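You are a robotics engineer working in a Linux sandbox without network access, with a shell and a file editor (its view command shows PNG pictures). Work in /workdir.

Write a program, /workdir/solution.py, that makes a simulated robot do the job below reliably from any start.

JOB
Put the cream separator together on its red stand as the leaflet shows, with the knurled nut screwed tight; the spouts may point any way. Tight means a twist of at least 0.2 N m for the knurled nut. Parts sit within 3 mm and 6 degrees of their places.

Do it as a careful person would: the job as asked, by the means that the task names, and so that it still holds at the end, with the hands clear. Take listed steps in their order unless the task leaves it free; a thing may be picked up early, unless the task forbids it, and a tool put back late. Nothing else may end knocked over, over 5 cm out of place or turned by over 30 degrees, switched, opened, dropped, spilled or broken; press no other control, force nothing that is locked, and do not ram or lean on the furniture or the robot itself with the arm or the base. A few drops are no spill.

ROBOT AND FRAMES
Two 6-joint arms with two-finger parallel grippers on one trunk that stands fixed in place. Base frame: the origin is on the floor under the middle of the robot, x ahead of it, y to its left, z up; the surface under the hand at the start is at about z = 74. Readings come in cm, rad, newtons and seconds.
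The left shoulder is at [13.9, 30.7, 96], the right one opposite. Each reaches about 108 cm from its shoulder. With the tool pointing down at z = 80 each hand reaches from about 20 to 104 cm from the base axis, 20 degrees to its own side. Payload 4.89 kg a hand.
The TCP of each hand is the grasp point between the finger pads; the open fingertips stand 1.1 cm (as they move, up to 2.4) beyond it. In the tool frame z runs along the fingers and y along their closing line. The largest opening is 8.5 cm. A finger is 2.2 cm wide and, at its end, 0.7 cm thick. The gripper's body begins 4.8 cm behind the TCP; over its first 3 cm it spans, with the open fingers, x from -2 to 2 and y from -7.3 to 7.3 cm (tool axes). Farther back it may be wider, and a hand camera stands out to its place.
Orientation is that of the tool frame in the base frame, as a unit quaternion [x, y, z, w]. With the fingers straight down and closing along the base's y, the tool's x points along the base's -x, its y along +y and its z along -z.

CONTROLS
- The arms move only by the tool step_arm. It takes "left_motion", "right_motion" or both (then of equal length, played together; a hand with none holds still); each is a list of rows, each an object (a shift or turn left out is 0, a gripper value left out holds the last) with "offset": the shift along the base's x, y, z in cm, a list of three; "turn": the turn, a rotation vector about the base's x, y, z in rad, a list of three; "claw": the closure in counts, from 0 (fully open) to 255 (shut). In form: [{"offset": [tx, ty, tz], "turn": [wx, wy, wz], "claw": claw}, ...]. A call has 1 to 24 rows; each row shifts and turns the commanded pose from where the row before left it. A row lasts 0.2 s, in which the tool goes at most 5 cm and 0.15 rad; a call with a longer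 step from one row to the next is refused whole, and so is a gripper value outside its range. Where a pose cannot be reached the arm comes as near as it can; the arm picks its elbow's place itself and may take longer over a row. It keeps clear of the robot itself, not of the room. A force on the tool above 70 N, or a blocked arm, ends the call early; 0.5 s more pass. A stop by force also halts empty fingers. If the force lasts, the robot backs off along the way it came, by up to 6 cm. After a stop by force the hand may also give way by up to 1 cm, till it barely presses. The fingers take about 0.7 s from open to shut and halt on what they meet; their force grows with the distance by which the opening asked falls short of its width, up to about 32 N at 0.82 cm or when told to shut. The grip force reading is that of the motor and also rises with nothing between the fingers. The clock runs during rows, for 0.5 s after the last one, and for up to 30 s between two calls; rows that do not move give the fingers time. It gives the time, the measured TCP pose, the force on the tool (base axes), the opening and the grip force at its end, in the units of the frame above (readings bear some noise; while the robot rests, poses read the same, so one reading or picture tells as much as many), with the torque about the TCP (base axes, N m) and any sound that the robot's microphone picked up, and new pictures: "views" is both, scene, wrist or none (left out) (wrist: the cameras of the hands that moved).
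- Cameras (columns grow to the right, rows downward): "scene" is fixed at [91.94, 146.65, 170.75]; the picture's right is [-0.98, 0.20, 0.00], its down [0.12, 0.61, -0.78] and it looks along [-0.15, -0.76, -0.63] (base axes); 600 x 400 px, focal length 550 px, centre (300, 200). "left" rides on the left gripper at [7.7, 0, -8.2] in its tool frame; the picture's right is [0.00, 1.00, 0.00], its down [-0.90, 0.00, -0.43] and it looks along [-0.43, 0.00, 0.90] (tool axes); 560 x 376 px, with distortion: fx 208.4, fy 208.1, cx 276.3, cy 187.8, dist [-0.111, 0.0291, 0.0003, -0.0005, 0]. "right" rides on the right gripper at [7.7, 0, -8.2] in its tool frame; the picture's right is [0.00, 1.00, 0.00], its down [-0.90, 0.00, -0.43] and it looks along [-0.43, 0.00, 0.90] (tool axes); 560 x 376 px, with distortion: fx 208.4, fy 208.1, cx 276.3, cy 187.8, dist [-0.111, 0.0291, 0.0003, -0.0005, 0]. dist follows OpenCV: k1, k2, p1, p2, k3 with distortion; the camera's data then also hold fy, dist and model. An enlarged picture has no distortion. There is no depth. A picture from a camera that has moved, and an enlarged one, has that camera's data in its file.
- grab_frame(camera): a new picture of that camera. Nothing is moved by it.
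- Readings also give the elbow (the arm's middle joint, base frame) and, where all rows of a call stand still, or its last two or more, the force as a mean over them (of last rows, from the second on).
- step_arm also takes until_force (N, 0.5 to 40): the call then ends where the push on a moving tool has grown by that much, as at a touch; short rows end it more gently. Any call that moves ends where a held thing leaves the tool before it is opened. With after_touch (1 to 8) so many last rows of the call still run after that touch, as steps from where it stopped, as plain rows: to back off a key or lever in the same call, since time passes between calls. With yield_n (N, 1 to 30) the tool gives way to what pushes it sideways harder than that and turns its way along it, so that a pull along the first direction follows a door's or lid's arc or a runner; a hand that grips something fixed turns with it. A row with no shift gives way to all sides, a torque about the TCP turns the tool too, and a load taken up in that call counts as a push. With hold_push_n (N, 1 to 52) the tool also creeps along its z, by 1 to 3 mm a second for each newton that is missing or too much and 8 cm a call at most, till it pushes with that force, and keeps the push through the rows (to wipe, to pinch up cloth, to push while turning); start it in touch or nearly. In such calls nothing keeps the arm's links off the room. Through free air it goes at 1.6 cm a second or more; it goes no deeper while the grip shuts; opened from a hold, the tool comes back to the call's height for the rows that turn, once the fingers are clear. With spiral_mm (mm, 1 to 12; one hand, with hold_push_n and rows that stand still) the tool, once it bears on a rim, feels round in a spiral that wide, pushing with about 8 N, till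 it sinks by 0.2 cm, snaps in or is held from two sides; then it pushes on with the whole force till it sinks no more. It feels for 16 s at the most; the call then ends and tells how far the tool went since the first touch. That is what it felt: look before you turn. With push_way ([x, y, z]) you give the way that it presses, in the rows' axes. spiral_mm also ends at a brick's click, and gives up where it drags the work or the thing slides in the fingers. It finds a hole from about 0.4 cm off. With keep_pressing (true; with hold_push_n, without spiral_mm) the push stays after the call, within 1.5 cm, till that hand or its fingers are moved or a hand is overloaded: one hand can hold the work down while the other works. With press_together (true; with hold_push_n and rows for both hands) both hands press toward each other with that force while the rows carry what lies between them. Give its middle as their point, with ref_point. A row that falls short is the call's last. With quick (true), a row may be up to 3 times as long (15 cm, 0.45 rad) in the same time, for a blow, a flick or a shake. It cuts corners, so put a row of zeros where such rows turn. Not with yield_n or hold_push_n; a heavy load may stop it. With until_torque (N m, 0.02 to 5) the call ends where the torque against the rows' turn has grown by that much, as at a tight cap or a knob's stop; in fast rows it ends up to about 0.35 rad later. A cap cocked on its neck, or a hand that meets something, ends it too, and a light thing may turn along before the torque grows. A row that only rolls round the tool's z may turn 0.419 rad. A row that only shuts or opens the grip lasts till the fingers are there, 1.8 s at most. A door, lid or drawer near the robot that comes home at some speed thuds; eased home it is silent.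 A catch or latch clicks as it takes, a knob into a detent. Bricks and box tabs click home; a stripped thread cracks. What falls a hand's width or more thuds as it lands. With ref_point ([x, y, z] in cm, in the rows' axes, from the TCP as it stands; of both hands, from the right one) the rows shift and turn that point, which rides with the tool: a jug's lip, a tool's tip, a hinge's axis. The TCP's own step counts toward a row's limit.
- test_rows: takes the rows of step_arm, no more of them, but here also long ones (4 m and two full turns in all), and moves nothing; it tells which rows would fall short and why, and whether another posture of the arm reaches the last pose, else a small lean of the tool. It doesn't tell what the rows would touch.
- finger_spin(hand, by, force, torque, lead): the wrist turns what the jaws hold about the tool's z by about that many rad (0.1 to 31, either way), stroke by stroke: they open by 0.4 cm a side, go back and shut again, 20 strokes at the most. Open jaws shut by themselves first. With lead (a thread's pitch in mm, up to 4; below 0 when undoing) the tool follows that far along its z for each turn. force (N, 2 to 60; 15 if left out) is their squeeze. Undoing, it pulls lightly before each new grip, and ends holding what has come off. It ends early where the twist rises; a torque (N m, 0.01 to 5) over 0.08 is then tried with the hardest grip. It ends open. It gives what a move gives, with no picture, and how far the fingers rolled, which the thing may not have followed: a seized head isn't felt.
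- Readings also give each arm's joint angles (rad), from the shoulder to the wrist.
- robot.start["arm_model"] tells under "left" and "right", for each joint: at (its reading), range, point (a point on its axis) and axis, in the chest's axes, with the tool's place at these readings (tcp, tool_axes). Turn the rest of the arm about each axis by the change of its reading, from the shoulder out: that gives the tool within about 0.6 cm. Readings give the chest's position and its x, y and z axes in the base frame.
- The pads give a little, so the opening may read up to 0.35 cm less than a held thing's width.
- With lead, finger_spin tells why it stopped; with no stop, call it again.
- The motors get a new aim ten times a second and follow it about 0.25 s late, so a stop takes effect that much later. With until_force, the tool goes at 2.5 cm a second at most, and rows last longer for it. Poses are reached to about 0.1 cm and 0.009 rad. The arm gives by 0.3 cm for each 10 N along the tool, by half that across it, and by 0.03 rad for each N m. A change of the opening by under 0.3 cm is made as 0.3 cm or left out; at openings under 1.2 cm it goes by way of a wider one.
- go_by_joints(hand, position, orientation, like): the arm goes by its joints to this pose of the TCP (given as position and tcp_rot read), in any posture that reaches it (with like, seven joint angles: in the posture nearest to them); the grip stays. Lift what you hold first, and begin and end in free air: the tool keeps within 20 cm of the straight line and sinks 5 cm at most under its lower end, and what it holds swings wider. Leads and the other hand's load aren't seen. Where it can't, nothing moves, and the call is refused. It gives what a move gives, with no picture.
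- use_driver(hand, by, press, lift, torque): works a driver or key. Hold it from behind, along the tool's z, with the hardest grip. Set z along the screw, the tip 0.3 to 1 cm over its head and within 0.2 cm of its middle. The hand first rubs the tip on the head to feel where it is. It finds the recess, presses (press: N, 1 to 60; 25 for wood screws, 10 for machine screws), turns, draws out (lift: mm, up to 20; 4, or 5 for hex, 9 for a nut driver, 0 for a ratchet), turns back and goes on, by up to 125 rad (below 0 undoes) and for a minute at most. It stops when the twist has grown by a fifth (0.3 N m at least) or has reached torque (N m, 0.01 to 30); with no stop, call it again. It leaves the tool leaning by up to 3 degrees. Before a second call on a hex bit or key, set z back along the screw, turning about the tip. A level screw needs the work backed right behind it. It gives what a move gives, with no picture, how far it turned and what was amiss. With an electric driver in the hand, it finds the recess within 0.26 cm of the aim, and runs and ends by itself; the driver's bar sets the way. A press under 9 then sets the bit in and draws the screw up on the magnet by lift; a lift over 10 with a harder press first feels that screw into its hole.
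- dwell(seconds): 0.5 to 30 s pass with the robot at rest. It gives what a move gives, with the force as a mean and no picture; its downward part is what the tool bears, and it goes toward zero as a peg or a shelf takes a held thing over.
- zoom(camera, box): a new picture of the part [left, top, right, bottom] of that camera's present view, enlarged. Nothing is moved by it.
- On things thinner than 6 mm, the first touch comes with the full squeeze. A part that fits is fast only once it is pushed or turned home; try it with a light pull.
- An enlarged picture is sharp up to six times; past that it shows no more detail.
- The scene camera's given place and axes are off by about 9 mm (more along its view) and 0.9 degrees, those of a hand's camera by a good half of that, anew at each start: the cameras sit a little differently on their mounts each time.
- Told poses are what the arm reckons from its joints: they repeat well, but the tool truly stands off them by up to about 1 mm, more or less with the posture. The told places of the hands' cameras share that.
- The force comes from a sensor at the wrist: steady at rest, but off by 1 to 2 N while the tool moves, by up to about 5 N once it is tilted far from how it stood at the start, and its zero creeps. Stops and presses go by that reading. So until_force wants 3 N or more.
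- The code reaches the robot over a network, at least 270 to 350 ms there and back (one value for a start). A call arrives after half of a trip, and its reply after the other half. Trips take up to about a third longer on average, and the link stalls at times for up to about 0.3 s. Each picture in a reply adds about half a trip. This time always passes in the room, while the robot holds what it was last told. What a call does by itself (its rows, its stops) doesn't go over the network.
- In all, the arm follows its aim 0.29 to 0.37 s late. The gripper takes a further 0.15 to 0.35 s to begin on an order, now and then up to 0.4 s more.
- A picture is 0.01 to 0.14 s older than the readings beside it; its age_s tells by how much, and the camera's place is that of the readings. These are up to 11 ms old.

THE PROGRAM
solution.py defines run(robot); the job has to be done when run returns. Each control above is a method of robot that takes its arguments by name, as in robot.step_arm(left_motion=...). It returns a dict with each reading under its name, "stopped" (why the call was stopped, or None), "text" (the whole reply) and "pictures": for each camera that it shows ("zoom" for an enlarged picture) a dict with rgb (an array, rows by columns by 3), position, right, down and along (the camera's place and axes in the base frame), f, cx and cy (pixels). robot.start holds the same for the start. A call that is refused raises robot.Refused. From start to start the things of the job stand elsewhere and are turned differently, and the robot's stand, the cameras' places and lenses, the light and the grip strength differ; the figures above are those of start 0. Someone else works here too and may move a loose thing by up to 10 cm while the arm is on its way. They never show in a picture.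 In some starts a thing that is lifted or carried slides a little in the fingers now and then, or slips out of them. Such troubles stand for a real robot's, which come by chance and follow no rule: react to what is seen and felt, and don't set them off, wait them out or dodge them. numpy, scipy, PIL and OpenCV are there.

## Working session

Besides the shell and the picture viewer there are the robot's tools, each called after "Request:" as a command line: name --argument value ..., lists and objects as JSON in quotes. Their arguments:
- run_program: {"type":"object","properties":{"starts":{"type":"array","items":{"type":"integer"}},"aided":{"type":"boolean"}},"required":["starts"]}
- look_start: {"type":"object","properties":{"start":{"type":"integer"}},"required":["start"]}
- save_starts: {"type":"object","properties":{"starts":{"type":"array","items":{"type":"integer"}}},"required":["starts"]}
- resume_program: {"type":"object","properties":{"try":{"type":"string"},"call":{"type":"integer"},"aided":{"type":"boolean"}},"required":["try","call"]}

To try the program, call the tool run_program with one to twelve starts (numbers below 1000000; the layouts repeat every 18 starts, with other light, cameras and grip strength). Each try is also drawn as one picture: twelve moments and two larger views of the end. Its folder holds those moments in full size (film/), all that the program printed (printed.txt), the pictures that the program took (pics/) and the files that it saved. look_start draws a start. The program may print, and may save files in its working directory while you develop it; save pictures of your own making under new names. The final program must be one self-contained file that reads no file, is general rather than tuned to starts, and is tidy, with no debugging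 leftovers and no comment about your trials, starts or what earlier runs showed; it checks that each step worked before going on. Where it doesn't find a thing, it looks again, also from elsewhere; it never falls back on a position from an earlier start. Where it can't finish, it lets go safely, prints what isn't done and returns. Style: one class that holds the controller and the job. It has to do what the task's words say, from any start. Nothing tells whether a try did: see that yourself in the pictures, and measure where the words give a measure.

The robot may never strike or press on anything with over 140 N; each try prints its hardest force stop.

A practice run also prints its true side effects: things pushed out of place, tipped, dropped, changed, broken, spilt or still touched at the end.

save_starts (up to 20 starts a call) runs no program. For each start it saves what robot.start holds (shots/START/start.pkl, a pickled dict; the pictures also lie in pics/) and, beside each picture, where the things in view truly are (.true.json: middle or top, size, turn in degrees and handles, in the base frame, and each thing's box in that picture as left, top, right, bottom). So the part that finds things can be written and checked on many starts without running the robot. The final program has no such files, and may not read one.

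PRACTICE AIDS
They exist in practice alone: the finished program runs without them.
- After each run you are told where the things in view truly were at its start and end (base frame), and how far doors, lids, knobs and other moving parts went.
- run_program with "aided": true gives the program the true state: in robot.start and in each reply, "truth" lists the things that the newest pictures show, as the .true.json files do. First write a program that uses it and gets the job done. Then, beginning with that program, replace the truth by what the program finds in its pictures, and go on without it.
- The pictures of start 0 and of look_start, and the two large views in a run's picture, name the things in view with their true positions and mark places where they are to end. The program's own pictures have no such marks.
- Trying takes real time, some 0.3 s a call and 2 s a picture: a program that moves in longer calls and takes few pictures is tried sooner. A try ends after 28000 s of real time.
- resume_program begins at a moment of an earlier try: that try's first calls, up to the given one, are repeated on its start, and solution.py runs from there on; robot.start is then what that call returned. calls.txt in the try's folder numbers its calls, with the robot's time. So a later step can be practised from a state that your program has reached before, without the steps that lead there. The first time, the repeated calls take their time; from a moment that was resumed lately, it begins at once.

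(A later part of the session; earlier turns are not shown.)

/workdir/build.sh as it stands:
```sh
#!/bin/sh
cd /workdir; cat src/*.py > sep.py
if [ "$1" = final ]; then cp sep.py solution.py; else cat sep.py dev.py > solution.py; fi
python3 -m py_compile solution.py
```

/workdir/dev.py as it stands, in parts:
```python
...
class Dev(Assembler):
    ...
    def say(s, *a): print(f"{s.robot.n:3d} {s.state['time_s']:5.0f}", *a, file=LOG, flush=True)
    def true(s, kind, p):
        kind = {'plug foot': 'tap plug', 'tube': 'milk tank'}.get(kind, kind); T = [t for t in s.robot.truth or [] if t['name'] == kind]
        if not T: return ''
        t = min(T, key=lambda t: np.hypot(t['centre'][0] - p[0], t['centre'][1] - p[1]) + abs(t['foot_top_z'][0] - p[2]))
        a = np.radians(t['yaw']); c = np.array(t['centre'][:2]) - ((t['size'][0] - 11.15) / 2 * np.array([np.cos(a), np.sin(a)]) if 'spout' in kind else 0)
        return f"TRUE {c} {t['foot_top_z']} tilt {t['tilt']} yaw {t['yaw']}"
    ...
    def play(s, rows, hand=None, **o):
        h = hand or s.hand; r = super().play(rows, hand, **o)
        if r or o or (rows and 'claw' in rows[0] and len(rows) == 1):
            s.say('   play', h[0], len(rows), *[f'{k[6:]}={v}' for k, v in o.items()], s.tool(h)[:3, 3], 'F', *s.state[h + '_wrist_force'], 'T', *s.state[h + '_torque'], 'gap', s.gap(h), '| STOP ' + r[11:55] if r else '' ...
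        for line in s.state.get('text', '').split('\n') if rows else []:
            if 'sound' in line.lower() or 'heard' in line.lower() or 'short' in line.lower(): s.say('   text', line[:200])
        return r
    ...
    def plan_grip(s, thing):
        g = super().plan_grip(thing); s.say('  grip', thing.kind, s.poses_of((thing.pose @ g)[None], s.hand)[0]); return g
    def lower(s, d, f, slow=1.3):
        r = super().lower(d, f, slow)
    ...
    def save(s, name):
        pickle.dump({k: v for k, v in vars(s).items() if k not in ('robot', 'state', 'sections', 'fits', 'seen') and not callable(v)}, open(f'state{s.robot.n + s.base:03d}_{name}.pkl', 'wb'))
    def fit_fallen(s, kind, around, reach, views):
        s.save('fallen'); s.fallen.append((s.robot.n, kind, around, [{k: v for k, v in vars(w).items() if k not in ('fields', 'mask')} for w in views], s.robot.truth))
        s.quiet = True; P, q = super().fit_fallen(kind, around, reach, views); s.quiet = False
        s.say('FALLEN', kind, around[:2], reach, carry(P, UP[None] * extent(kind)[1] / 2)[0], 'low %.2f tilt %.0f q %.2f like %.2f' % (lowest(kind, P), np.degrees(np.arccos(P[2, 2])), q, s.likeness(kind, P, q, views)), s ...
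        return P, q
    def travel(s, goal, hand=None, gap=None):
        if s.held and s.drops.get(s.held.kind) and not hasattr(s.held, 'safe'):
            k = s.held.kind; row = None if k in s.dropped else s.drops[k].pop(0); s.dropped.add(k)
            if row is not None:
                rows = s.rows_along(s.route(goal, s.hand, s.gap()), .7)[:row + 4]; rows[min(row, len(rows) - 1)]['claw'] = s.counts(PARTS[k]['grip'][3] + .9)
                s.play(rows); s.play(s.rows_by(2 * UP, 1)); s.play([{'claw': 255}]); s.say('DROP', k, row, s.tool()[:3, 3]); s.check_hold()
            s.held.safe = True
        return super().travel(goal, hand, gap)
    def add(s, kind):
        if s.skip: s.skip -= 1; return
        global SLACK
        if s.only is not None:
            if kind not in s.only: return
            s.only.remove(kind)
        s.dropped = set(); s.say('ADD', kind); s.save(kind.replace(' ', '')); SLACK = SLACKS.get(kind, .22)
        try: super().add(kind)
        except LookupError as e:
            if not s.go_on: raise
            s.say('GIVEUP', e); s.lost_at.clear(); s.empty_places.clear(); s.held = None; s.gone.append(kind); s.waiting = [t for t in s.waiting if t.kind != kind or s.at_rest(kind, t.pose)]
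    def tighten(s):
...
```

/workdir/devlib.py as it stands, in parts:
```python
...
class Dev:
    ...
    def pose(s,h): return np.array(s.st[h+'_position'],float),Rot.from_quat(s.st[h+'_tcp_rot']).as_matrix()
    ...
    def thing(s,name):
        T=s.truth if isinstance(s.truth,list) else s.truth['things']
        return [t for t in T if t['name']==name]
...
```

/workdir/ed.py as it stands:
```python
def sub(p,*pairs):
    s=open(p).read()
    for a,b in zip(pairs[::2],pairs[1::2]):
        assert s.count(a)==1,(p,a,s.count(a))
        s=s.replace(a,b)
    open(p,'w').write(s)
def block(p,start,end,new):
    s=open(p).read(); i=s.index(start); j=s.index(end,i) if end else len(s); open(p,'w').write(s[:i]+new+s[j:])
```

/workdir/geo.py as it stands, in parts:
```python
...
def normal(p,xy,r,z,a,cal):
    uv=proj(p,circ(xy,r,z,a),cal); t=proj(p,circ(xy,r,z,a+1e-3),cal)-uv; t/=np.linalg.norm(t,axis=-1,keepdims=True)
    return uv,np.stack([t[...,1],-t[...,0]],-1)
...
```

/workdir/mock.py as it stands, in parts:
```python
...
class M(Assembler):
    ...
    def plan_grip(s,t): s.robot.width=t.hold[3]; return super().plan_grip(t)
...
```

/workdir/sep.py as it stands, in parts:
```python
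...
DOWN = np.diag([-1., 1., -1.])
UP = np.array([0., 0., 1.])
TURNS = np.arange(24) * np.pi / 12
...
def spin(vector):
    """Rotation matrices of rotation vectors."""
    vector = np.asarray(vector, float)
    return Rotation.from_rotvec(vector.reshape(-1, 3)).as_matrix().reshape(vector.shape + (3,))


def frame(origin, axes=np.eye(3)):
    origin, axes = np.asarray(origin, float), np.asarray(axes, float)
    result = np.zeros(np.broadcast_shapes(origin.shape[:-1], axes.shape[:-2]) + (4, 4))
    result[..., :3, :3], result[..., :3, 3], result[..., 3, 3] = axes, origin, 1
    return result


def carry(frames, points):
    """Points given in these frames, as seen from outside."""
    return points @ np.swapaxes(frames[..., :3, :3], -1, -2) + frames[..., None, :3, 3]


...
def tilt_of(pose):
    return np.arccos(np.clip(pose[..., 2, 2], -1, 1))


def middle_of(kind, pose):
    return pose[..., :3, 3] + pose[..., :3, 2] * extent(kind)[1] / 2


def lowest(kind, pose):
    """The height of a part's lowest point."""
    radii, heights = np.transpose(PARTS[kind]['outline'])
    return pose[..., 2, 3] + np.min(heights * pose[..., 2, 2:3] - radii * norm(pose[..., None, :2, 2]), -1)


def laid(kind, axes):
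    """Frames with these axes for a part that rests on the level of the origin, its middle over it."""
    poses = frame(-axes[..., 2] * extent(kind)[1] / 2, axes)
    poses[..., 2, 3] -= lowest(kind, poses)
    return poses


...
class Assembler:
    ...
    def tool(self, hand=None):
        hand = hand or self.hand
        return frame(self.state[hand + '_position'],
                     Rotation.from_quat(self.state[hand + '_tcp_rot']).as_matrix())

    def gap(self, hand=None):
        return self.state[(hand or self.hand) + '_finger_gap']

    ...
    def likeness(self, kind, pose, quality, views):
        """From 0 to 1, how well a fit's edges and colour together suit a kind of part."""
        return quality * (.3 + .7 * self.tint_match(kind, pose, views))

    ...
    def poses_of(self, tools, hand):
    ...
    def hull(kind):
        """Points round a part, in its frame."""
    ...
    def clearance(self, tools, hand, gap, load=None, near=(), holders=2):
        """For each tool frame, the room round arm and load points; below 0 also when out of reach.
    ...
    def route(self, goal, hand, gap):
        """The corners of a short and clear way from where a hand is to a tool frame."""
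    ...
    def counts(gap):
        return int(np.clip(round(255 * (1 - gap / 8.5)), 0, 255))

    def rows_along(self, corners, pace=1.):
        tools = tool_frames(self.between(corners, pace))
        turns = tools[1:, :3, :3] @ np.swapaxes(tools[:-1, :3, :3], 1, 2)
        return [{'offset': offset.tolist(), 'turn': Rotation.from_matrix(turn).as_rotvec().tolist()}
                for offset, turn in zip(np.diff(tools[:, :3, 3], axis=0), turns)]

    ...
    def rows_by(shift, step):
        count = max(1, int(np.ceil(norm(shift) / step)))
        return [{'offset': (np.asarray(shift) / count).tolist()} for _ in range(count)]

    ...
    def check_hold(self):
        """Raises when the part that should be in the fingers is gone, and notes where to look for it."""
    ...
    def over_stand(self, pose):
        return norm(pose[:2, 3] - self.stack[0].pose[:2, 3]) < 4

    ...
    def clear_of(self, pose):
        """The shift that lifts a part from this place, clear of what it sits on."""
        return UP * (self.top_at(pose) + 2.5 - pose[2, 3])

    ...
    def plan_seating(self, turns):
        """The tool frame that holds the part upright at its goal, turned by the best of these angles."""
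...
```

```bash
cd /workdir && python3 - <<'E'
from ed import *
sub('dev.py',"""        g = super().plan_grip(thing); s.say('  grip', thing.kind, s.poses_of((thing.pose @ g)[None], s.hand)[0]); return g
""","""        s.save('grip') if thing.pose[2, 2] < .9 else 0
        g, d = super().plan_grip(thing); s.say('  grip', thing.kind, s.poses_of((thing.pose @ g)[None], s.hand)[0], 'direct', d, 'part tilt %.0f' % np.degrees(tilt_of(thing.pose))); return g, d
    def plan_laying(s):
        s.save('lay'); p, st = super().plan_laying(); s.say('LAY', s.held.kind, p[:3, 3], 'lean %.0f' % np.degrees(tilt_of(p)), st, 'low %.1f' % (lowest(s.held.kind, p) - s.table), s.poses_of((p @ np.linalg.inv(s.held.grip))[None], s.hand)[0]); return p, st
    def suspects(s, kind, views):
        s.save('suspects'); s.fallen.append((s.robot.n, kind, None, [{k: v for k, v in vars(w).items() if k not in ('fields', 'mask')} for w in views], s.robot.truth))
        s.tiles = []; t = time.process_time(); r = super().suspects(kind, views)
        s.say('SUSPECTS', kind, 'cpu %.0f' % (time.process_time() - t), *[f'{l:.2f}@{p[0]:.0f},{p[1]:.0f}' for l, p in sorted(s.tiles, key=lambda e: -e[0])[:6]]); return r
""")
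block('dev.py',"    def fit_fallen(","    def add(",'''    def fit_fallen(s, kind, around, reach, views):
        s.quiet = True; P, q = super().fit_fallen(kind, around, reach, views); s.quiet = False
        if reach > 10: s.tiles.append((s.likeness(kind, P, q, views), middle_of(kind, P))); return P, q
        s.save('fallen'); s.fallen.append((s.robot.n, kind, around, [{k: v for k, v in vars(w).items() if k not in ('fields', 'mask')} for w in views], s.robot.truth))
        s.say('FALLEN', kind, around[:2], reach, middle_of(kind, P), 'low %.2f tilt %.0f q %.2f like %.2f' % (lowest(kind, P), np.degrees(tilt_of(P)), q, s.likeness(kind, P, q, views)), s.true(kind, P[:3, 3]))
        return P, q
    def seat(s):
        t = s.held; k = t.kind; rng = np.random.default_rng(s.robot.n)
        if t.direct and s.drops.get(k) and k not in s.dropped and s.over_stand(t.goal):
            spec = s.drops[k].pop(0)
            if not s.drops[k] or s.drops[k][0] is None: s.dropped.add(k); s.drops[k] = s.drops[k][1:]
            if isinstance(spec, int):
                rows = s.rows_along(s.route(frame(s.clear_of(t.goal)) @ s.plan_seating(TURNS), s.hand, s.gap()), .7)[:spec + 3]; rows[min(spec, len(rows) - 1)]['claw'] = s.counts(t.hold[3] + .9)
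                s.play(rows); s.play(s.rows_by(2 * UP, 1)); s.play([{'claw': 255}]); s.say('DROP', k, spec, s.tool()[:3, 3]); s.check_hold()
            elif spec:
                for i in range(3000):
                    p = t.pose[:3, 3] + (t.goal - t.pose)[:3, 3] * rng.uniform(0, .5) + rng.normal(size=3) * (4 + i / 200); p[2] = s.table + rng.uniform(.5, 3.5)
                    axes = spin(UP * rng.uniform(0, 6.28)) @ spin([0, spec * rng.choice([-1, 1]), 0]) @ DOWN @ t.grip[:3, :3]
                    part = frame(p) @ laid(k, axes); tool = part @ np.linalg.inv(t.grip)
                    if carry(np.linalg.inv(s.leaflet), p[None])[0, 1] > -30 and min(s.clearance(tool[None], s.hand, t.hold[4], carry(part, s.hull(k))[None], [t], 0)[0], s.clearance((frame(4 * (UP - tool[:3, 2])) @ tool)[None], s.hand, t.hold[4])[0]) > 1: break
                else: s.say('NO TOPPLE'); return super().seat()
                s.travel(tool); s.play([{'claw': s.counts(t.hold[4])}, {}] + s.rows_by(4 * (UP - tool[:3, 2]), 2.5)); s.play([{'claw': 255}]); s.say('TOPPLE', k, spec, p); s.check_hold()
        return super().seat()
''')
E
cat > plan.py <<'E'
RESUME = None
SLACKS = {}
def tweak(which, d):
    d.go_on = True; d.no_tighten = True
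    if which in (8, 0, 3, 5, 12, 16):
        d.only = ['skim milk spout', 'cream spout', 'float chamber', 'float', 'milk tank', 'tap plug']
        d.drops = {'tap plug': {8: [8, 3, 2], 0: [6, 4, 5], 3: [9, 2, 4], 5: [7, 5], 12: [10, 3], 16: [5, 6]}[which]}
        if which in (5, 12, 16): d.drops['float'] = [1.5]
    else:
        d.only = ['bowl bottom'] + 5 * ['skimming disc'] + ['necked disc', 'bowl hood', 'knurled nut']
        d.drops = {'bowl bottom': [1.2], 'skimming disc': [0., None, 0., None, 0., None, 1.5], 'necked disc': [1.5], 'bowl hood': [1.3], 'knurled nut': [4, 6]}
E
./build.sh; python3 mock.py 5 | cut -c1-100
```

```text
The separator is put together.
5 t=575 calls=167 cpu=9 bowl bot y-1.1 t-0.0 r7.7|rubber r y0.9 t-0.8 r3.2|skimming y0.1 t-0.0 r3.9|
```

```bash
cd /workdir && sed -i "s/^SLACKS = {}/SLACKS = {'necked disc': .8, 'bowl hood': .4, 'knurled nut': .5}/" plan.py && head -3 plan.py
```

```text
RESUME = None
SLACKS = {'necked disc': .8, 'bowl hood': .4, 'knurled nut': .5}
def tweak(which, d):
```

Request:
run_program --starts '[8,0,3,5,12,16,1,4,9,13,15,17]' --aided true

```text
start 8: the program ran to its end; ended at 1147 s after 548 calls; force stops 0; side effects: none; picture: runs/029_start8/film.png
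truly, at the start (base frame, cm): bowl bottom middle [50.4, 30.8, 78.6], turned -118.0 degrees; rubber ring middle [59.0, 5.6, 76.1], turned -122.0 degrees; skimming disc middle [44.0, 21.2, 77.5], turned -135.0 degrees; skimming disc middle [37.9, 15.3, 77.5], turned -135.0 degrees; skimming disc middle [31.8, 9.3, 77.5], turned -135.0 degrees; skimming disc middle [49.9, 15.2, 77.5], turned -135.0 degrees; skimming disc middle [43.9, 9.2, 77.5], turned -135.0 degrees; necked disc middle [37.8, 3.3, 78.2], turned -135.0 degrees; bowl hood middle [61.7, 22.2, 77.6], turned -124.0 degrees; skim milk spout middle [111.0, 48.1, 77.5], turned -135.0 degrees; cream spout middle [87.6, 45.2, 75.6], turned 45.0 degrees; float chamber middle [75.1, 52.9, 76.3], turned -126.0 degrees; float middle [65.8, 41.9, 75.4], turned -118.0 degrees; milk tank middle [93.3, 65.1, 77.9], turned -138.0 degrees; tap plug middle [49.8, 0.4, 79.5], turned -121.0 degrees; knurled nut middle [61.6, -13.6, 74.6], turned -99.0 degrees
truly, at the end (base frame, cm): bowl bottom middle [50.4, 30.8, 78.6], turned -118.0 degrees; rubber ring middle [59.0, 5.6, 76.1], turned -122.0 degrees; skimming disc middle [44.0, 21.2, 77.5], turned -135.0 degrees; skimming disc middle [37.9, 15.3, 77.5], turned -135.0 degrees; skimming disc middle [31.8, 9.3, 77.5], turned -135.0 degrees; skimming disc middle [49.9, 15.2, 77.5], turned -135.0 degrees; skimming disc middle [43.9, 9.2, 77.5], turned -135.0 degrees; necked disc middle [37.8, 3.3, 78.2], turned -135.0 degrees; bowl hood middle [61.7, 22.2, 77.6], turned -124.0 degrees; skim milk spout middle [68.1, 30.4, 85.6], turned -122.0 degrees; cream spout middle [71.4, 34.6, 90.1], turned 44.0 degrees; float chamber middle [69.5, 32.8, 93.4], turned -111.0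 degrees; milk tank middle [69.5, 32.8, 99.0], turned -136.0 degrees; tap plug middle [46.5, 4.5, 74.8], turned 133.0 degrees; knurled nut middle [61.6, -13.6, 74.6], turned -99.0 degrees
Trying again: the tap plug slipped from the fingers
Trying again: the tap plug is not where it was
Trying again: the tap plug is out of reach
Trying again: the tap plug is out of reach
Trying again: the tap plug is out of reach
Trying again: the tap plug is out of reach
Trying again: the tap plug is nowhere to be seen
Trying again: the tap plug is not where it was
Trying again: the tap plug is out of reach
Trying again: the tap plug is out of reach
Trying again: the tap plug is nowhere to be seen
Trying again: the tap plug is not where it was
The separator is put together.

start 0: the program ran to its end; ended at 479 s after 225 calls; force stops 0; side effects: sep plug stand tipped; sep plug on the floor; picture: runs/029_start0/film.png
truly, at the start (base frame, cm): bowl bottom middle [57.4, 40.1, 78.6], turned -145.0 degrees; rubber ring middle [61.5, 5.4, 76.1], turned -134.0 degrees; skimming disc middle [42.2, 26.6, 77.5], turned -135.0 degrees; skimming disc middle [36.2, 20.6, 77.5], turned -135.0 degrees; skimming disc middle [30.2, 14.5, 77.5], turned -135.0 degrees; skimming disc middle [48.2, 20.7, 77.5], turned -135.0 degrees; skimming disc middle [42.2, 14.6, 77.5], turned -135.0 degrees; necked disc middle [36.3, 8.6, 78.2], turned -135.0 degrees; bowl hood middle [62.9, 21.2, 77.6], turned -120.0 degrees; skim milk spout middle [108.9, 44.1, 77.5], turned -140.0 degrees; cream spout middle [85.5, 40.4, 75.6], turned 42.0 degrees; float chamber middle [77.0, 56.8, 76.3], turned -142.0 degrees; float middle [66.0, 44.8, 75.4], turned -146.0 degrees; milk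 tank middle [90.5, 67.5, 77.9], turned -135.0 degrees; tap plug middle [49.9, 0.2, 79.5], turned -109.0 degrees; knurled nut middle [59.0, -7.2, 74.6], turned -169.0 degrees
truly, at the end (base frame, cm): bowl bottom middle [57.4, 40.1, 78.6], turned -145.0 degrees; rubber ring middle [61.5, 5.4, 76.1], turned -134.0 degrees; skimming disc middle [42.2, 26.6, 77.5], turned -135.0 degrees; skimming disc middle [36.2, 20.6, 77.5], turned -135.0 degrees; skimming disc middle [30.2, 14.5, 77.5], turned -135.0 degrees; skimming disc middle [48.2, 20.7, 77.5], turned -135.0 degrees; skimming disc middle [42.2, 14.6, 77.5], turned -135.0 degrees; necked disc middle [36.3, 8.6, 78.2], turned -135.0 degrees; bowl hood middle [62.9, 21.2, 77.6], turned -120.0 degrees; skim milk spout middle [67.9, 30.5, 85.6], turned -125.0 degrees; cream spout middle [71.4, 34.6, 90.1], turned 43.0 degrees; float chamber middle [69.5, 32.9, 93.4], turned -159.0 degrees; milk tank middle [69.7, 32.9, 99.0], turned -138.0 degrees; tap plug middle [10.4, -49.8, 0.8], turned 25.0 degrees; knurled nut middle [59.0, -7.2, 74.6], turned -169.0 degrees
Trying again: the tap plug slipped from the fingers
Trying again: the tap plug slipped from the fingers
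The separator is put together.

start 3: the program ran to its end; ended at 472 s after 213 calls; force stops 0; side effects: none; picture: runs/029_start3/film.png
truly, at the start (base frame, cm): bowl bottom middle [60.6, -14.4, 78.6], turned -174.0 degrees; rubber ring middle [46.9, -34.3, 76.1], turned 175.0 degrees; skimming disc middle [48.5, -14.4, 77.5], turned 174.0 degrees; skimming disc middle [40.1, -13.5, 77.5], turned 174.0 degrees; skimming disc middle [31.6, -12.7, 77.5], turned 174.0 degrees; skimming disc middle [47.7, -22.8, 77.5], turned 174.0 degrees; skimming disc middle [39.3, -22.0, 77.5], turned 174.0 degrees; necked disc middle [30.8, -21.2, 78.2], turned 174.0 degrees; bowl hood middle [59.8, -34.0, 77.6], turned -157.0 degrees; skim milk spout middle [109.6, -50.7, 77.5], turned 176.0 degrees; cream spout middle [91.8, -32.7, 75.6], turned 7.0 degrees; float chamber middle [93.4, -14.8, 76.3], turned -174.0 degrees; float middle [77.4, -16.2, 75.4], turned -147.0 degrees; milk tank middle [111.6, -21.3, 77.9], turned 176.0 degrees; tap plug middle [33.9, -40.8, 79.5], turned -158.0 degrees; knurled nut middle [39.8, -51.5, 74.6], turned 150.0 degrees
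truly, at the end (base frame, cm): bowl bottom middle [60.6, -14.4, 78.6], turned -174.0 degrees; rubber ring middle [46.9, -34.3, 76.1], turned 175.0 degrees; skimming disc middle [48.5, -14.4, 77.5], turned 174.0 degrees; skimming disc middle [40.1, -13.5, 77.5], turned 174.0 degrees; skimming disc middle [31.6, -12.7, 77.5], turned 174.0 degrees; skimming disc middle [47.7, -22.8, 77.5], turned 174.0 degrees; skimming disc middle [39.3, -22.0, 77.5], turned 174.0 degrees; necked disc middle [30.8, -21.2, 78.2], turned 174.0 degrees; bowl hood middle [59.8, -34.0, 77.6], turned -157.0 degrees; skim milk spout middle [71.0, -23.5, 85.6], turned 121.0 degrees; cream spout middle [74.7, -25.0, 90.1], turned 23.0 degrees; float chamber middle [72.4, -26.0, 93.4], turned -160.0 degrees; float middle [72.6, -25.9, 94.0], turned -147.0 degrees; milk tank middle [72.5, -26.1, 99.0], turned 176.0 degrees; tap plug middle [43.6, -51.3, 74.8], turned 57.0 degrees; knurled nut middle [39.8, -51.5, 74.6], turned 150.0 degrees
Trying again: the tap plug slipped from the fingers
Trying again: the fingers did not close on the tap plug
Trying again: the fingers did not close on the tap plug
Trying again: the fingers did not close on the tap plug
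Trying again: the fingers did not close on the tap plug
Trying again: the fingers did not close on the tap plug
Trying again: the fingers did not close on the tap plug
Trying again: the fingers did not close on the tap plug
Trying again: the fingers did not close on the tap plug
Trying again: the fingers did not close on the tap plug
Trying again: the fingers did not close on the tap plug
Trying again: the fingers did not close on the tap plug
The separator is put together.

start 5: the program ran to its end; ended at 443 s after 195 calls; force stops 0; side effects: none; picture: runs/029_start5/film.png
truly, at the start (base frame, cm): bowl bottom middle [52.8, 32.1, 78.6], turned -108.0 degrees; rubber ring middle [60.4, 2.0, 76.1], turned -130.0 degrees; skimming disc middle [41.7, 21.2, 77.5], turned -131.0 degrees; skimming disc middle [36.1, 14.8, 77.5], turned -131.0 degrees; skimming disc middle [30.6, 8.3, 77.5], turned -131.0 degrees; skimming disc middle [48.1, 15.7, 77.5], turned -131.0 degrees; skimming disc middle [42.6, 9.2, 77.5], turned -131.0 degrees; necked disc middle [37.0, 2.8, 78.2], turned -131.0 degrees; bowl hood middle [64.0, 22.3, 77.6], turned -141.0 degrees; skim milk spout middle [106.4, 53.1, 77.5], turned -136.0 degrees; cream spout middle [84.7, 40.0, 75.6], turned 49.0 degrees; float chamber middle [77.2, 55.5, 76.3], turned -139.0 degrees; float middle [57.5, 42.8, 75.4], turned -118.0 degrees; milk tank middle [92.3, 66.1, 77.9], turned -133.0 degrees; tap plug middle [50.3, -3.6, 79.5], turned -104.0 degrees; knurled nut middle [61.5, -14.5, 74.6], turned -141.0 degrees
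truly, at the end (base frame, cm): bowl bottom middle [52.8, 32.1, 78.6], turned -108.0 degrees; rubber ring middle [60.4, 2.0, 76.1], turned -130.0 degrees; skimming disc middle [41.7, 21.2, 77.5], turned -131.0 degrees; skimming disc middle [36.1, 14.8, 77.5], turned -131.0 degrees; skimming disc middle [30.6, 8.3, 77.5], turned -131.0 degrees; skimming disc middle [48.1, 15.7, 77.5], turned -131.0 degrees; skimming disc middle [42.6, 9.2, 77.5], turned -131.0 degrees; necked disc middle [37.0, 2.8, 78.2], turned -131.0 degrees; bowl hood middle [64.0, 22.3, 77.6], turned -141.0 degrees; skim milk spout middle [66.8, 32.1, 85.6], turned -166.0 degrees; cream spout middle [71.1, 34.7, 90.1], turned 51.0 degrees; float chamber middle [69.6, 32.9, 93.4], turned -124.0 degrees; milk tank middle [69.6, 32.8, 99.0], turned -128.0 degrees; tap plug middle [69.7, 32.9, 101.1], turned 64.0 degrees; knurled nut middle [61.5, -14.5, 74.6], turned -141.0 degrees
Trying again: the tap plug slipped from the fingers
Trying again: the tap plug slipped from the fingers
The separator is put together.

start 12: the program ran to its end; ended at 1121 s after 521 calls; force stops 0; side effects: none; picture: runs/029_start12/film.png
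truly, at the start (base frame, cm): bowl bottom middle [53.6, 36.7, 78.6], turned -155.0 degrees; rubber ring middle [59.9, 4.0, 76.1], turned -146.0 degrees; skimming disc middle [44.7, 23.4, 77.5], turned -139.0 degrees; skimming disc middle [38.2, 17.9, 77.5], turned -139.0 degrees; skimming disc middle [31.8, 12.3, 77.5], turned -139.0 degrees; skimming disc middle [50.2, 17.0, 77.5], turned -139.0 degrees; skimming disc middle [43.8, 11.4, 77.5], turned -139.0 degrees; necked disc middle [37.4, 5.9, 78.2], turned -139.0 degrees; bowl hood middle [65.5, 20.5, 77.6], turned -155.0 degrees; skim milk spout middle [110.3, 47.4, 77.5], turned -138.0 degrees; cream spout middle [86.6, 43.1, 75.6], turned 48.0 degrees; float chamber middle [75.2, 53.5, 76.3], turned -152.0 degrees; float middle [68.2, 43.2, 75.4], turned -126.0 degrees; milk tank middle [91.4, 67.9, 77.9], turned -131.0 degrees; tap plug middle [50.7, -0.1, 79.5], turned -132.0 degrees; knurled nut middle [44.0, -8.0, 74.6], turned -142.0 degrees
truly, at the end (base frame, cm): bowl bottom middle [53.6, 36.7, 78.6], turned -155.0 degrees; rubber ring middle [59.9, 4.0, 76.1], turned -146.0 degrees; skimming disc middle [44.7, 23.4, 77.5], turned -139.0 degrees; skimming disc middle [38.2, 17.9, 77.5], turned -139.0 degrees; skimming disc middle [31.8, 12.3, 77.5], turned -139.0 degrees; skimming disc middle [50.2, 17.0, 77.5], turned -139.0 degrees; skimming disc middle [43.8, 11.4, 77.5], turned -139.0 degrees; necked disc middle [37.4, 5.9, 78.2], turned -139.0 degrees; bowl hood middle [65.5, 20.5, 77.6], turned -155.0 degrees; skim milk spout middle [68.7, 30.1, 85.6], turned -108.0 degrees; cream spout middle [70.7, 35.1, 90.1], turned 62.0 degrees; float chamber middle [69.6, 32.9, 93.4], turned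 -166.0 degrees; milk tank middle [69.6, 32.9, 99.0], turned -134.0 degrees; tap plug middle [56.2, 11.5, 74.8], turned 163.0 degrees; knurled nut middle [44.0, -8.0, 74.6], turned -142.0 degrees
Trying again: the float slipped from the fingers
Trying again: the tap plug slipped from the fingers
Trying again: the fingers met something over the tap plug
Trying again: the fingers met something over the tap plug
Trying again: the fingers met something over the tap plug
Trying again: the tap plug is not where it was
Trying again: the tap plug is not where it was
Trying again: the tap plug is not where it was
Trying again: the tap plug is out of reach
Trying again: the tap plug is not where it was
Trying again: the tap plug is nowhere to be seen
Trying again: the tap plug is not where it was
Trying again: the tap plug is not where it was
The separator is put together.

start 16: the program ran to its end; ended at 548 s after 245 calls; force stops 0; side effects: none; picture: runs/029_start16/film.png
truly, at the start (base frame, cm): bowl bottom middle [53.7, 32.5, 78.6], turned -135.0 degrees; rubber ring middle [62.5, 4.4, 76.1], turned -130.0 degrees; skimming disc middle [41.0, 24.7, 77.5], turned -131.0 degrees; skimming disc middle [35.4, 18.3, 77.5], turned -131.0 degrees; skimming disc middle [29.8, 11.9, 77.5], turned -131.0 degrees; skimming disc middle [47.4, 19.2, 77.5], turned -131.0 degrees; skimming disc middle [41.8, 12.7, 77.5], turned -131.0 degrees; necked disc middle [36.2, 6.3, 78.2], turned -131.0 degrees; bowl hood middle [62.0, 24.5, 77.6], turned -158.0 degrees; skim milk spout middle [107.5, 51.9, 77.5], turned -141.0 degrees; cream spout middle [85.5, 43.0, 75.6], turned 46.0 degrees; float chamber middle [77.0, 55.4, 76.3], turned -155.0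 degrees; float middle [64.2, 49.5, 75.4], turned -137.0 degrees; milk tank middle [92.5, 66.9, 77.9], turned -129.0 degrees; tap plug middle [45.8, -1.1, 79.5], turned -141.0 degrees; knurled nut middle [59.1, -6.6, 74.6], turned -161.0 degrees
truly, at the end (base frame, cm): bowl bottom middle [53.7, 32.5, 78.6], turned -135.0 degrees; rubber ring middle [63.0, 6.7, 75.7], turned -141.0 degrees; skimming disc middle [41.0, 24.7, 77.5], turned -131.0 degrees; skimming disc middle [35.4, 18.3, 77.5], turned -131.0 degrees; skimming disc middle [29.8, 11.9, 77.5], turned -131.0 degrees; skimming disc middle [47.4, 19.2, 77.5], turned -131.0 degrees; skimming disc middle [41.8, 12.7, 77.5], turned -131.0 degrees; necked disc middle [36.2, 6.3, 78.2], turned -131.0 degrees; bowl hood middle [62.0, 24.5, 77.6], turned -158.0 degrees; skim milk spout middle [67.9, 30.5, 85.6], turned -125.0 degrees; cream spout middle [71.2, 34.7, 90.1], turned 46.0 degrees; float chamber middle [69.6, 32.9, 93.4], turned -140.0 degrees; milk tank middle [69.6, 33.0, 99.0], turned -129.0 degrees; tap plug middle [69.6, 33.0, 101.0], turned 154.0 degrees; knurled nut middle [59.1, -6.6, 74.6], turned -161.0 degrees
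Trying again: the tap plug slipped from the fingers
Trying again: the tap plug is not where it was
Trying again: the tap plug slipped from the fingers
Trying again: the tap plug was laid down, to take it in a better grip
The separator is put together.

start 1: the program ran to its end; ended at 1283 s after 591 calls; force stops 0; side effects: none; picture: runs/029_start1/film.png
truly, at the start (base frame, cm): bowl bottom middle [54.4, 38.6, 78.6], turned -129.0 degrees; rubber ring middle [62.0, 2.9, 76.1], turned -128.0 degrees; skimming disc middle [41.3, 22.7, 77.5], turned -127.0 degrees; skimming disc middle [36.1, 15.9, 77.5], turned -127.0 degrees; skimming disc middle [31.0, 9.1, 77.5], turned -127.0 degrees; skimming disc middle [48.0, 17.5, 77.5], turned -127.0 degrees; skimming disc middle [42.9, 10.8, 77.5], turned -127.0 degrees; necked disc middle [37.7, 4.0, 78.2], turned -127.0 degrees; bowl hood middle [59.3, 27.3, 77.6], turned -137.0 degrees; skim milk spout middle [109.8, 44.3, 77.5], turned -156.0 degrees; cream spout middle [87.6, 45.2, 75.6], turned 45.0 degrees; float chamber middle [74.0, 53.7, 76.3], turned -120.0 degrees; float middle [65.7, 43.9, 75.4], turned -132.0 degrees; milk tank middle [91.7, 67.3, 77.9], turned -135.0 degrees; tap plug middle [54.5, -3.7, 79.5], turned -99.0 degrees; knurled nut middle [63.7, -13.8, 74.6], turned -97.0 degrees
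truly, at the end (base frame, cm): bowl bottom middle [69.6, 32.8, 87.1], turned 166.0 degrees; rubber ring middle [62.0, 2.9, 76.1], turned -128.0 degrees; bowl hood middle [69.6, 32.8, 86.6], turned -35.0 degrees; skim milk spout middle [109.8, 44.3, 77.5], turned -156.0 degrees; cream spout middle [87.6, 45.2, 75.6], turned 45.0 degrees; float chamber middle [74.0, 53.7, 76.3], turned -120.0 degrees; milk tank middle [91.7, 67.3, 77.9], turned -135.0 degrees; tap plug middle [54.5, -3.7, 79.5], turned -99.0 degrees; knurled nut middle [55.8, -8.8, 75.4], turned 11.0 degrees
Trying again: the bowl bottom slipped from the fingers
Trying again: the bowl hood slipped from the fingers
Trying again: the bowl hood was laid down, to take it in a better grip
Trying again: the bowl hood is not where it was
Trying again: the knurled nut slipped from the fingers
Trying again: the knurled nut slipped from the fingers
Trying again: the knurled nut is not where it was
Trying again: the knurled nut is not where it was
Trying again: the knurled nut is not where it was
Trying again: the knurled nut is not where it was
Trying again: the knurled nut is not where it was
Trying again: the knurled nut is not where it was
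Trying again: the knurled nut is nowhere to be seen
Trying again: the knurled nut is not where it was
Trying again: the knurled nut is out of reach
Trying again: the knurled nut is not where it was
The separator is put together.

start 4: the program ran to its end; ended at 572 s after 239 calls; force stops 0; side effects: none; picture: runs/029_start4/film.png
truly, at the start (base frame, cm): bowl bottom middle [60.5, -15.5, 78.6], turned -156.0 degrees; rubber ring middle [44.8, -39.7, 76.1], turned -177.0 degrees; skimming disc middle [46.6, -15.5, 77.5], turned 176.0 degrees; skimming disc middle [38.1, -14.9, 77.5], turned 176.0 degrees; skimming disc middle [29.6, -14.4, 77.5], turned 176.0 degrees; skimming disc middle [46.1, -23.9, 77.5], turned 176.0 degrees; skimming disc middle [37.6, -23.4, 77.5], turned 176.0 degrees; necked disc middle [29.1, -22.9, 78.2], turned 176.0 degrees; bowl hood middle [59.3, -30.7, 77.6], turned -178.0 degrees; skim milk spout middle [108.0, -50.8, 77.5], turned -162.0 degrees; cream spout middle [90.5, -29.3, 75.6], turned 4.0 degrees; float chamber middle [91.9, -13.5, 76.3], turned 170.0 degrees; float middle [76.7, -16.0, 75.4], turned 169.0 degrees; milk tank middle [112.1, -27.1, 77.9], turned 179.0 degrees; tap plug middle [34.8, -33.0, 79.5], turned -155.0 degrees; knurled nut middle [42.8, -58.6, 74.6], turned -176.0 degrees
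truly, at the end (base frame, cm): bowl bottom middle [72.5, -26.0, 87.1], turned -83.0 degrees; rubber ring middle [44.8, -39.7, 76.1], turned -177.0 degrees; skimming disc middle [72.5, -26.0, 85.4], turned -151.0 degrees; skimming disc middle [72.5, -26.0, 86.4], turned -152.0 degrees; skimming disc middle [72.5, -26.0, 86.9], turned 175.0 degrees; skimming disc middle [72.4, -26.0, 85.0], turned 172.0 degrees; skimming disc middle [72.5, -26.0, 85.9], turned -172.0 degrees; necked disc middle [72.5, -25.9, 88.1], turned 173.0 degrees; bowl hood middle [72.5, -26.0, 86.6], turned 148.0 degrees; skim milk spout middle [108.0, -50.8, 77.5], turned -162.0 degrees; cream spout middle [90.5, -29.3, 75.6], turned 4.0 degrees; float chamber middle [91.9, -13.5, 76.3], turned 170.0 degrees; float middle [76.7, -16.0, 75.4], turned 169.0 degrees; milk tank middle [112.1, -27.1, 77.9], turned 179.0 degrees; tap plug middle [34.8, -33.0, 79.5], turned -155.0 degrees; knurled nut middle [72.5, -26.0, 90.8], turned -110.0 degrees
Trying again: the bowl bottom slipped from the fingers
Trying again: the bowl hood slipped from the fingers
Trying again: the bowl hood was laid down, to take it in a better grip
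Trying again: the knurled nut slipped from the fingers
Trying again: the knurled nut slipped from the fingers
The separator is put together.

start 9: the program ran to its end; ended at 608 s after 260 calls; force stops 0; side effects: none; picture: runs/029_start9/film.png
truly, at the start (base frame, cm): bowl bottom middle [53.8, 35.5, 78.6], turned -150.0 degrees; rubber ring middle [56.3, 5.5, 76.1], turned -132.0 degrees; skimming disc middle [41.3, 23.8, 77.5], turned -124.0 degrees; skimming disc middle [36.5, 16.8, 77.5], turned -124.0 degrees; skimming disc middle [31.7, 9.8, 77.5], turned -124.0 degrees; skimming disc middle [48.3, 19.0, 77.5], turned -124.0 degrees; skimming disc middle [43.5, 12.0, 77.5], turned -124.0 degrees; necked disc middle [38.7, 5.0, 78.2], turned -124.0 degrees; bowl hood middle [64.4, 21.4, 77.6], turned -156.0 degrees; skim milk spout middle [110.2, 41.7, 77.5], turned -104.0 degrees; cream spout middle [85.1, 46.6, 75.6], turned 46.0 degrees; float chamber middle [72.2, 54.1, 76.3], turned -132.0 degrees; float middle [62.8, 42.4, 75.4], turned -111.0 degrees; milk tank middle [91.4, 67.2, 77.9], turned -131.0 degrees; tap plug middle [49.0, -3.2, 79.5], turned -155.0 degrees; knurled nut middle [52.7, -15.1, 74.6], turned -169.0 degrees
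truly, at the end (base frame, cm): bowl bottom middle [69.6, 32.9, 87.1], turned 2.0 degrees; rubber ring middle [56.3, 5.5, 76.1], turned -132.0 degrees; bowl hood middle [69.6, 32.8, 86.6], turned -41.0 degrees; skim milk spout middle [110.2, 41.7, 77.5], turned -104.0 degrees; cream spout middle [85.1, 46.6, 75.6], turned 46.0 degrees; float chamber middle [72.2, 54.1, 76.3], turned -132.0 degrees; float middle [62.8, 42.4, 75.4], turned -111.0 degrees; milk tank middle [91.4, 67.2, 77.9], turned -131.0 degrees; tap plug middle [49.0, -3.2, 79.5], turned -155.0 degrees; knurled nut middle [69.6, 32.9, 90.8], turned 84.0 degrees
Trying again: the bowl bottom slipped from the fingers
Trying again: the bowl hood slipped from the fingers
Trying again: the bowl hood was laid down, to take it in a better grip
Trying again: the knurled nut slipped from the fingers
Trying again: the knurled nut slipped from the fingers
The separator is put together.

start 13: the program ran to its end; ended at 1536 s after 703 calls; force stops 0; side effects: none; picture: runs/029_start13/film.png
truly, at the start (base frame, cm): bowl bottom middle [54.4, 33.2, 78.6], turned -117.0 degrees; rubber ring middle [58.8, 5.8, 76.1], turned -138.0 degrees; skimming disc middle [42.1, 20.9, 77.5], turned -134.0 degrees; skimming disc middle [36.1, 14.8, 77.5], turned -134.0 degrees; skimming disc middle [30.2, 8.7, 77.5], turned -134.0 degrees; skimming disc middle [48.2, 15.0, 77.5], turned -134.0 degrees; skimming disc middle [42.2, 8.9, 77.5], turned -134.0 degrees; necked disc middle [36.3, 2.8, 78.2], turned -134.0 degrees; bowl hood middle [65.1, 17.0, 77.6], turned -117.0 degrees; skim milk spout middle [111.2, 41.9, 77.5], turned -109.0 degrees; cream spout middle [86.0, 41.4,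 75.6], turned 52.0 degrees; float chamber middle [76.8, 53.4, 76.3], turned -138.0 degrees; float middle [66.3, 45.4, 75.4], turned -162.0 degrees; milk tank middle [90.8, 67.6, 77.9], turned -131.0 degrees; tap plug middle [45.8, -1.9, 79.5], turned -139.0 degrees; knurled nut middle [64.1, -10.5, 74.6], turned -159.0 degrees
truly, at the end (base frame, cm): bowl bottom middle [69.6, 32.9, 87.1], turned 43.0 degrees; rubber ring middle [66.7, 7.1, 77.3], turned 31.0 degrees; skimming disc middle [69.7, 32.9, 85.4], turned -165.0 degrees; skimming disc middle [69.7, 32.9, 86.4], turned -162.0 degrees; skimming disc middle [69.6, 32.9, 86.9], turned -121.0 degrees; skimming disc middle [69.7, 32.9, 85.0], turned -144.0 degrees; skimming disc middle [69.7, 32.9, 85.9], turned -147.0 degrees; necked disc middle [69.6, 32.9, 88.1], turned -129.0 degrees; bowl hood middle [66.7, 11.3, 77.3], turned -19.0 degrees; skim milk spout middle [111.2, 41.9, 77.5], turned -109.0 degrees; cream spout middle [86.0, 41.4, 75.6], turned 52.0 degrees; float chamber middle [76.8, 53.4, 76.3], turned -138.0 degrees; float middle [66.3, 45.4, 75.4], turned -162.0 degrees; milk tank middle [90.8, 67.6, 77.9], turned -131.0 degrees; tap plug middle [45.8, -1.9, 79.5], turned -139.0 degrees; knurled nut middle [69.6, 32.9, 90.5], turned 136.0 degrees
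Trying again: the bowl bottom slipped from the fingers
Trying again: the bowl hood slipped from the fingers
Trying again: the bowl hood is out of reach
Trying again: the bowl hood is out of reach
Trying again: the bowl hood is out of reach
Trying again: the bowl hood is out of reach
Trying again: the bowl hood is nowhere to be seen
Trying again: the bowl hood is out of reach
Trying again: the bowl hood is out of reach
Trying again: the bowl hood is out of reach
Trying again: the bowl hood is out of reach
Trying again: the bowl hood is out of reach
Trying again: the bowl hood is out of reach
Trying again: the knurled nut slipped from the fingers
Trying again: the knurled nut slipped from the fingers
Trying again: the knurled nut does not sit well
The separator is put together.

start 15: the program ran to its end; ended at 1569 s after 757 calls; force stops 0; side effects: none; picture: runs/029_start15/film.png
truly, at the start (base frame, cm): bowl bottom middle [48.2, 30.4, 78.6], turned -140.0 degrees; rubber ring middle [57.7, 6.0, 76.1], turned -135.0 degrees; skimming disc middle [42.6, 19.5, 77.5], turned -137.0 degrees; skimming disc middle [36.4, 13.7, 77.5], turned -137.0 degrees; skimming disc middle [30.2, 7.9, 77.5], turned -137.0 degrees; skimming disc middle [48.4, 13.4, 77.5], turned -137.0 degrees; skimming disc middle [42.2, 7.5, 77.5], turned -137.0 degrees; necked disc middle [36.0, 1.7, 78.2], turned -137.0 degrees; bowl hood middle [64.9, 20.2, 77.6], turned -171.0 degrees; skim milk spout middle [107.6, 42.9, 77.5], turned -139.0 degrees; cream spout middle [85.8, 43.6, 75.6], turned 66.0 degrees; float chamber middle [77.4, 58.2, 76.3], turned -131.0 degrees; float middle [57.4, 37.1, 75.4], turned -166.0 degrees; milk tank middle [95.2, 65.0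, 77.9], turned -138.0 degrees; tap plug middle [53.9, -6.5, 79.5], turned -132.0 degrees; knurled nut middle [57.9, -11.2, 74.6], turned -169.0 degrees
truly, at the end (base frame, cm): bowl bottom middle [69.6, 32.9, 87.1], turned -53.0 degrees; rubber ring middle [57.7, 6.0, 76.1], turned -135.0 degrees; skimming disc middle [69.6, 32.9, 86.9], turned -138.0 degrees; necked disc middle [69.6, 32.8, 88.1], turned -126.0 degrees; bowl hood middle [66.5, 10.2, 77.1], turned -37.0 degrees; skim milk spout middle [107.6, 42.9, 77.5], turned -139.0 degrees; cream spout middle [85.8, 43.6, 75.6], turned 66.0 degrees; float chamber middle [77.4, 58.2, 76.3], turned -131.0 degrees; float middle [57.4, 37.1, 75.4], turned -166.0 degrees; milk tank middle [95.2, 65.0, 77.9], turned -138.0 degrees; tap plug middle [53.9, -6.5, 79.5], turned -132.0 degrees; knurled nut middle [69.6, 32.9, 91.9], turned 143.0 degrees
Trying again: the bowl bottom slipped from the fingers
Trying again: the bowl hood slipped from the fingers
Trying again: the bowl hood is out of reach
Trying again: the bowl hood is out of reach
Trying again: the bowl hood is out of reach
Trying again: the bowl hood is out of reach
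Trying again: the bowl hood is out of reach
Trying again: there is no clear way for the left hand
Trying again: the bowl hood is out of reach
Trying again: there is no clear way for the left hand
Trying again: the bowl hood is nowhere to be seen
Trying again: the knurled nut slipped from the fingers
Trying again: the knurled nut slipped from the fingers
The separator is put together.

start 17: the program ran to its end; ended at 2437 s after 1163 calls; force stops 0; side effects: none; picture: runs/029_start17/film.png
truly, at the start (base frame, cm): bowl bottom middle [54.9, 34.7, 78.6], turned -111.0 degrees; rubber ring middle [64.1, 3.6, 76.1], turned -109.0 degrees; skimming disc middle [42.1, 21.0, 77.5], turned -134.0 degrees; skimming disc middle [36.2, 14.8, 77.5], turned -134.0 degrees; skimming disc middle [30.4, 8.7, 77.5], turned -134.0 degrees; skimming disc middle [48.2, 15.1, 77.5], turned -134.0 degrees; skimming disc middle [42.4, 8.9, 77.5], turned -134.0 degrees; necked disc middle [36.5, 2.8, 78.2], turned -134.0 degrees; bowl hood middle [61.4, 23.1, 77.6], turned -165.0 degrees; skim milk spout middle [109.7, 48.6, 77.5], turned -133.0 degrees; cream spout middle [84.4, 42.4, 75.6], turned 37.0 degrees; float chamber middle [72.3, 54.4, 76.3], turned -130.0 degrees; float middle [66.8, 41.8, 75.4], turned -149.0 degrees; milk tank middle [91.9, 68.1, 77.9], turned -139.0 degrees; tap plug middle [51.3, -3.4, 79.5], turned -150.0 degrees; knurled nut middle [56.3, -10.1, 74.6], turned -156.0 degrees
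truly, at the end (base frame, cm): bowl bottom middle [69.7, 32.9, 87.1], turned -104.0 degrees; rubber ring middle [64.1, 3.6, 76.1], turned -109.0 degrees; skimming disc middle [69.6, 32.8, 85.4], turned -167.0 degrees; skimming disc middle [69.6, 32.9, 86.4], turned -166.0 degrees; skimming disc middle [69.6, 32.9, 86.9], turned -135.0 degrees; skimming disc middle [69.6, 32.8, 85.0], turned -145.0 degrees; skimming disc middle [69.6, 32.9, 85.9], turned -145.0 degrees; necked disc middle [69.7, 32.9, 88.1], turned -127.0 degrees; bowl hood middle [55.3, 30.2, 77.1], turned 71.0 degrees; skim milk spout middle [109.7, 48.6, 77.5], turned -133.0 degrees; cream spout middle [84.4, 42.4, 75.6], turned 37.0 degrees; float chamber middle [72.3, 54.4, 76.3], turned -130.0 degrees; float middle [66.8, 41.8, 75.4], turned -149.0 degrees; milk tank middle [91.9, 68.1, 77.9], turned -139.0 degrees; tap plug middle [51.3, -3.4, 79.5], turned -150.0 degrees; knurled nut middle [89.0, 59.1, 75.4], turned -142.0 degrees
e bowl hood is nowhere to be seen
Trying again: the bowl hood is out of reach
Trying again: the bowl hood is nowhere to be seen
Trying again: the bowl hood is out of reach
Trying again: the bowl hood is nowhere to be seen
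Trying again: the bowl hood is out of reach
Trying again: the bowl hood is nowhere to be seen
Trying again: the bowl hood is out of reach
Trying again: the knurled nut slipped from the fingers
Trying again: the knurled nut slipped from the fingers
Trying again: the knurled nut does not sit well
Trying again: the knurled nut is not where it was
Trying again: the knurled nut is not clearly seen
Trying again: the knurled nut is not where it was
Trying again: the knurled nut is not where it was
Trying again: the knurled nut is not where it was
Trying again: the knurled nut is not where it was
Trying again: the knurled nut is not where it was
Trying again: the knurled nut is not clearly seen
Trying again: the knurled nut is not where it was
The separator is put together.
```

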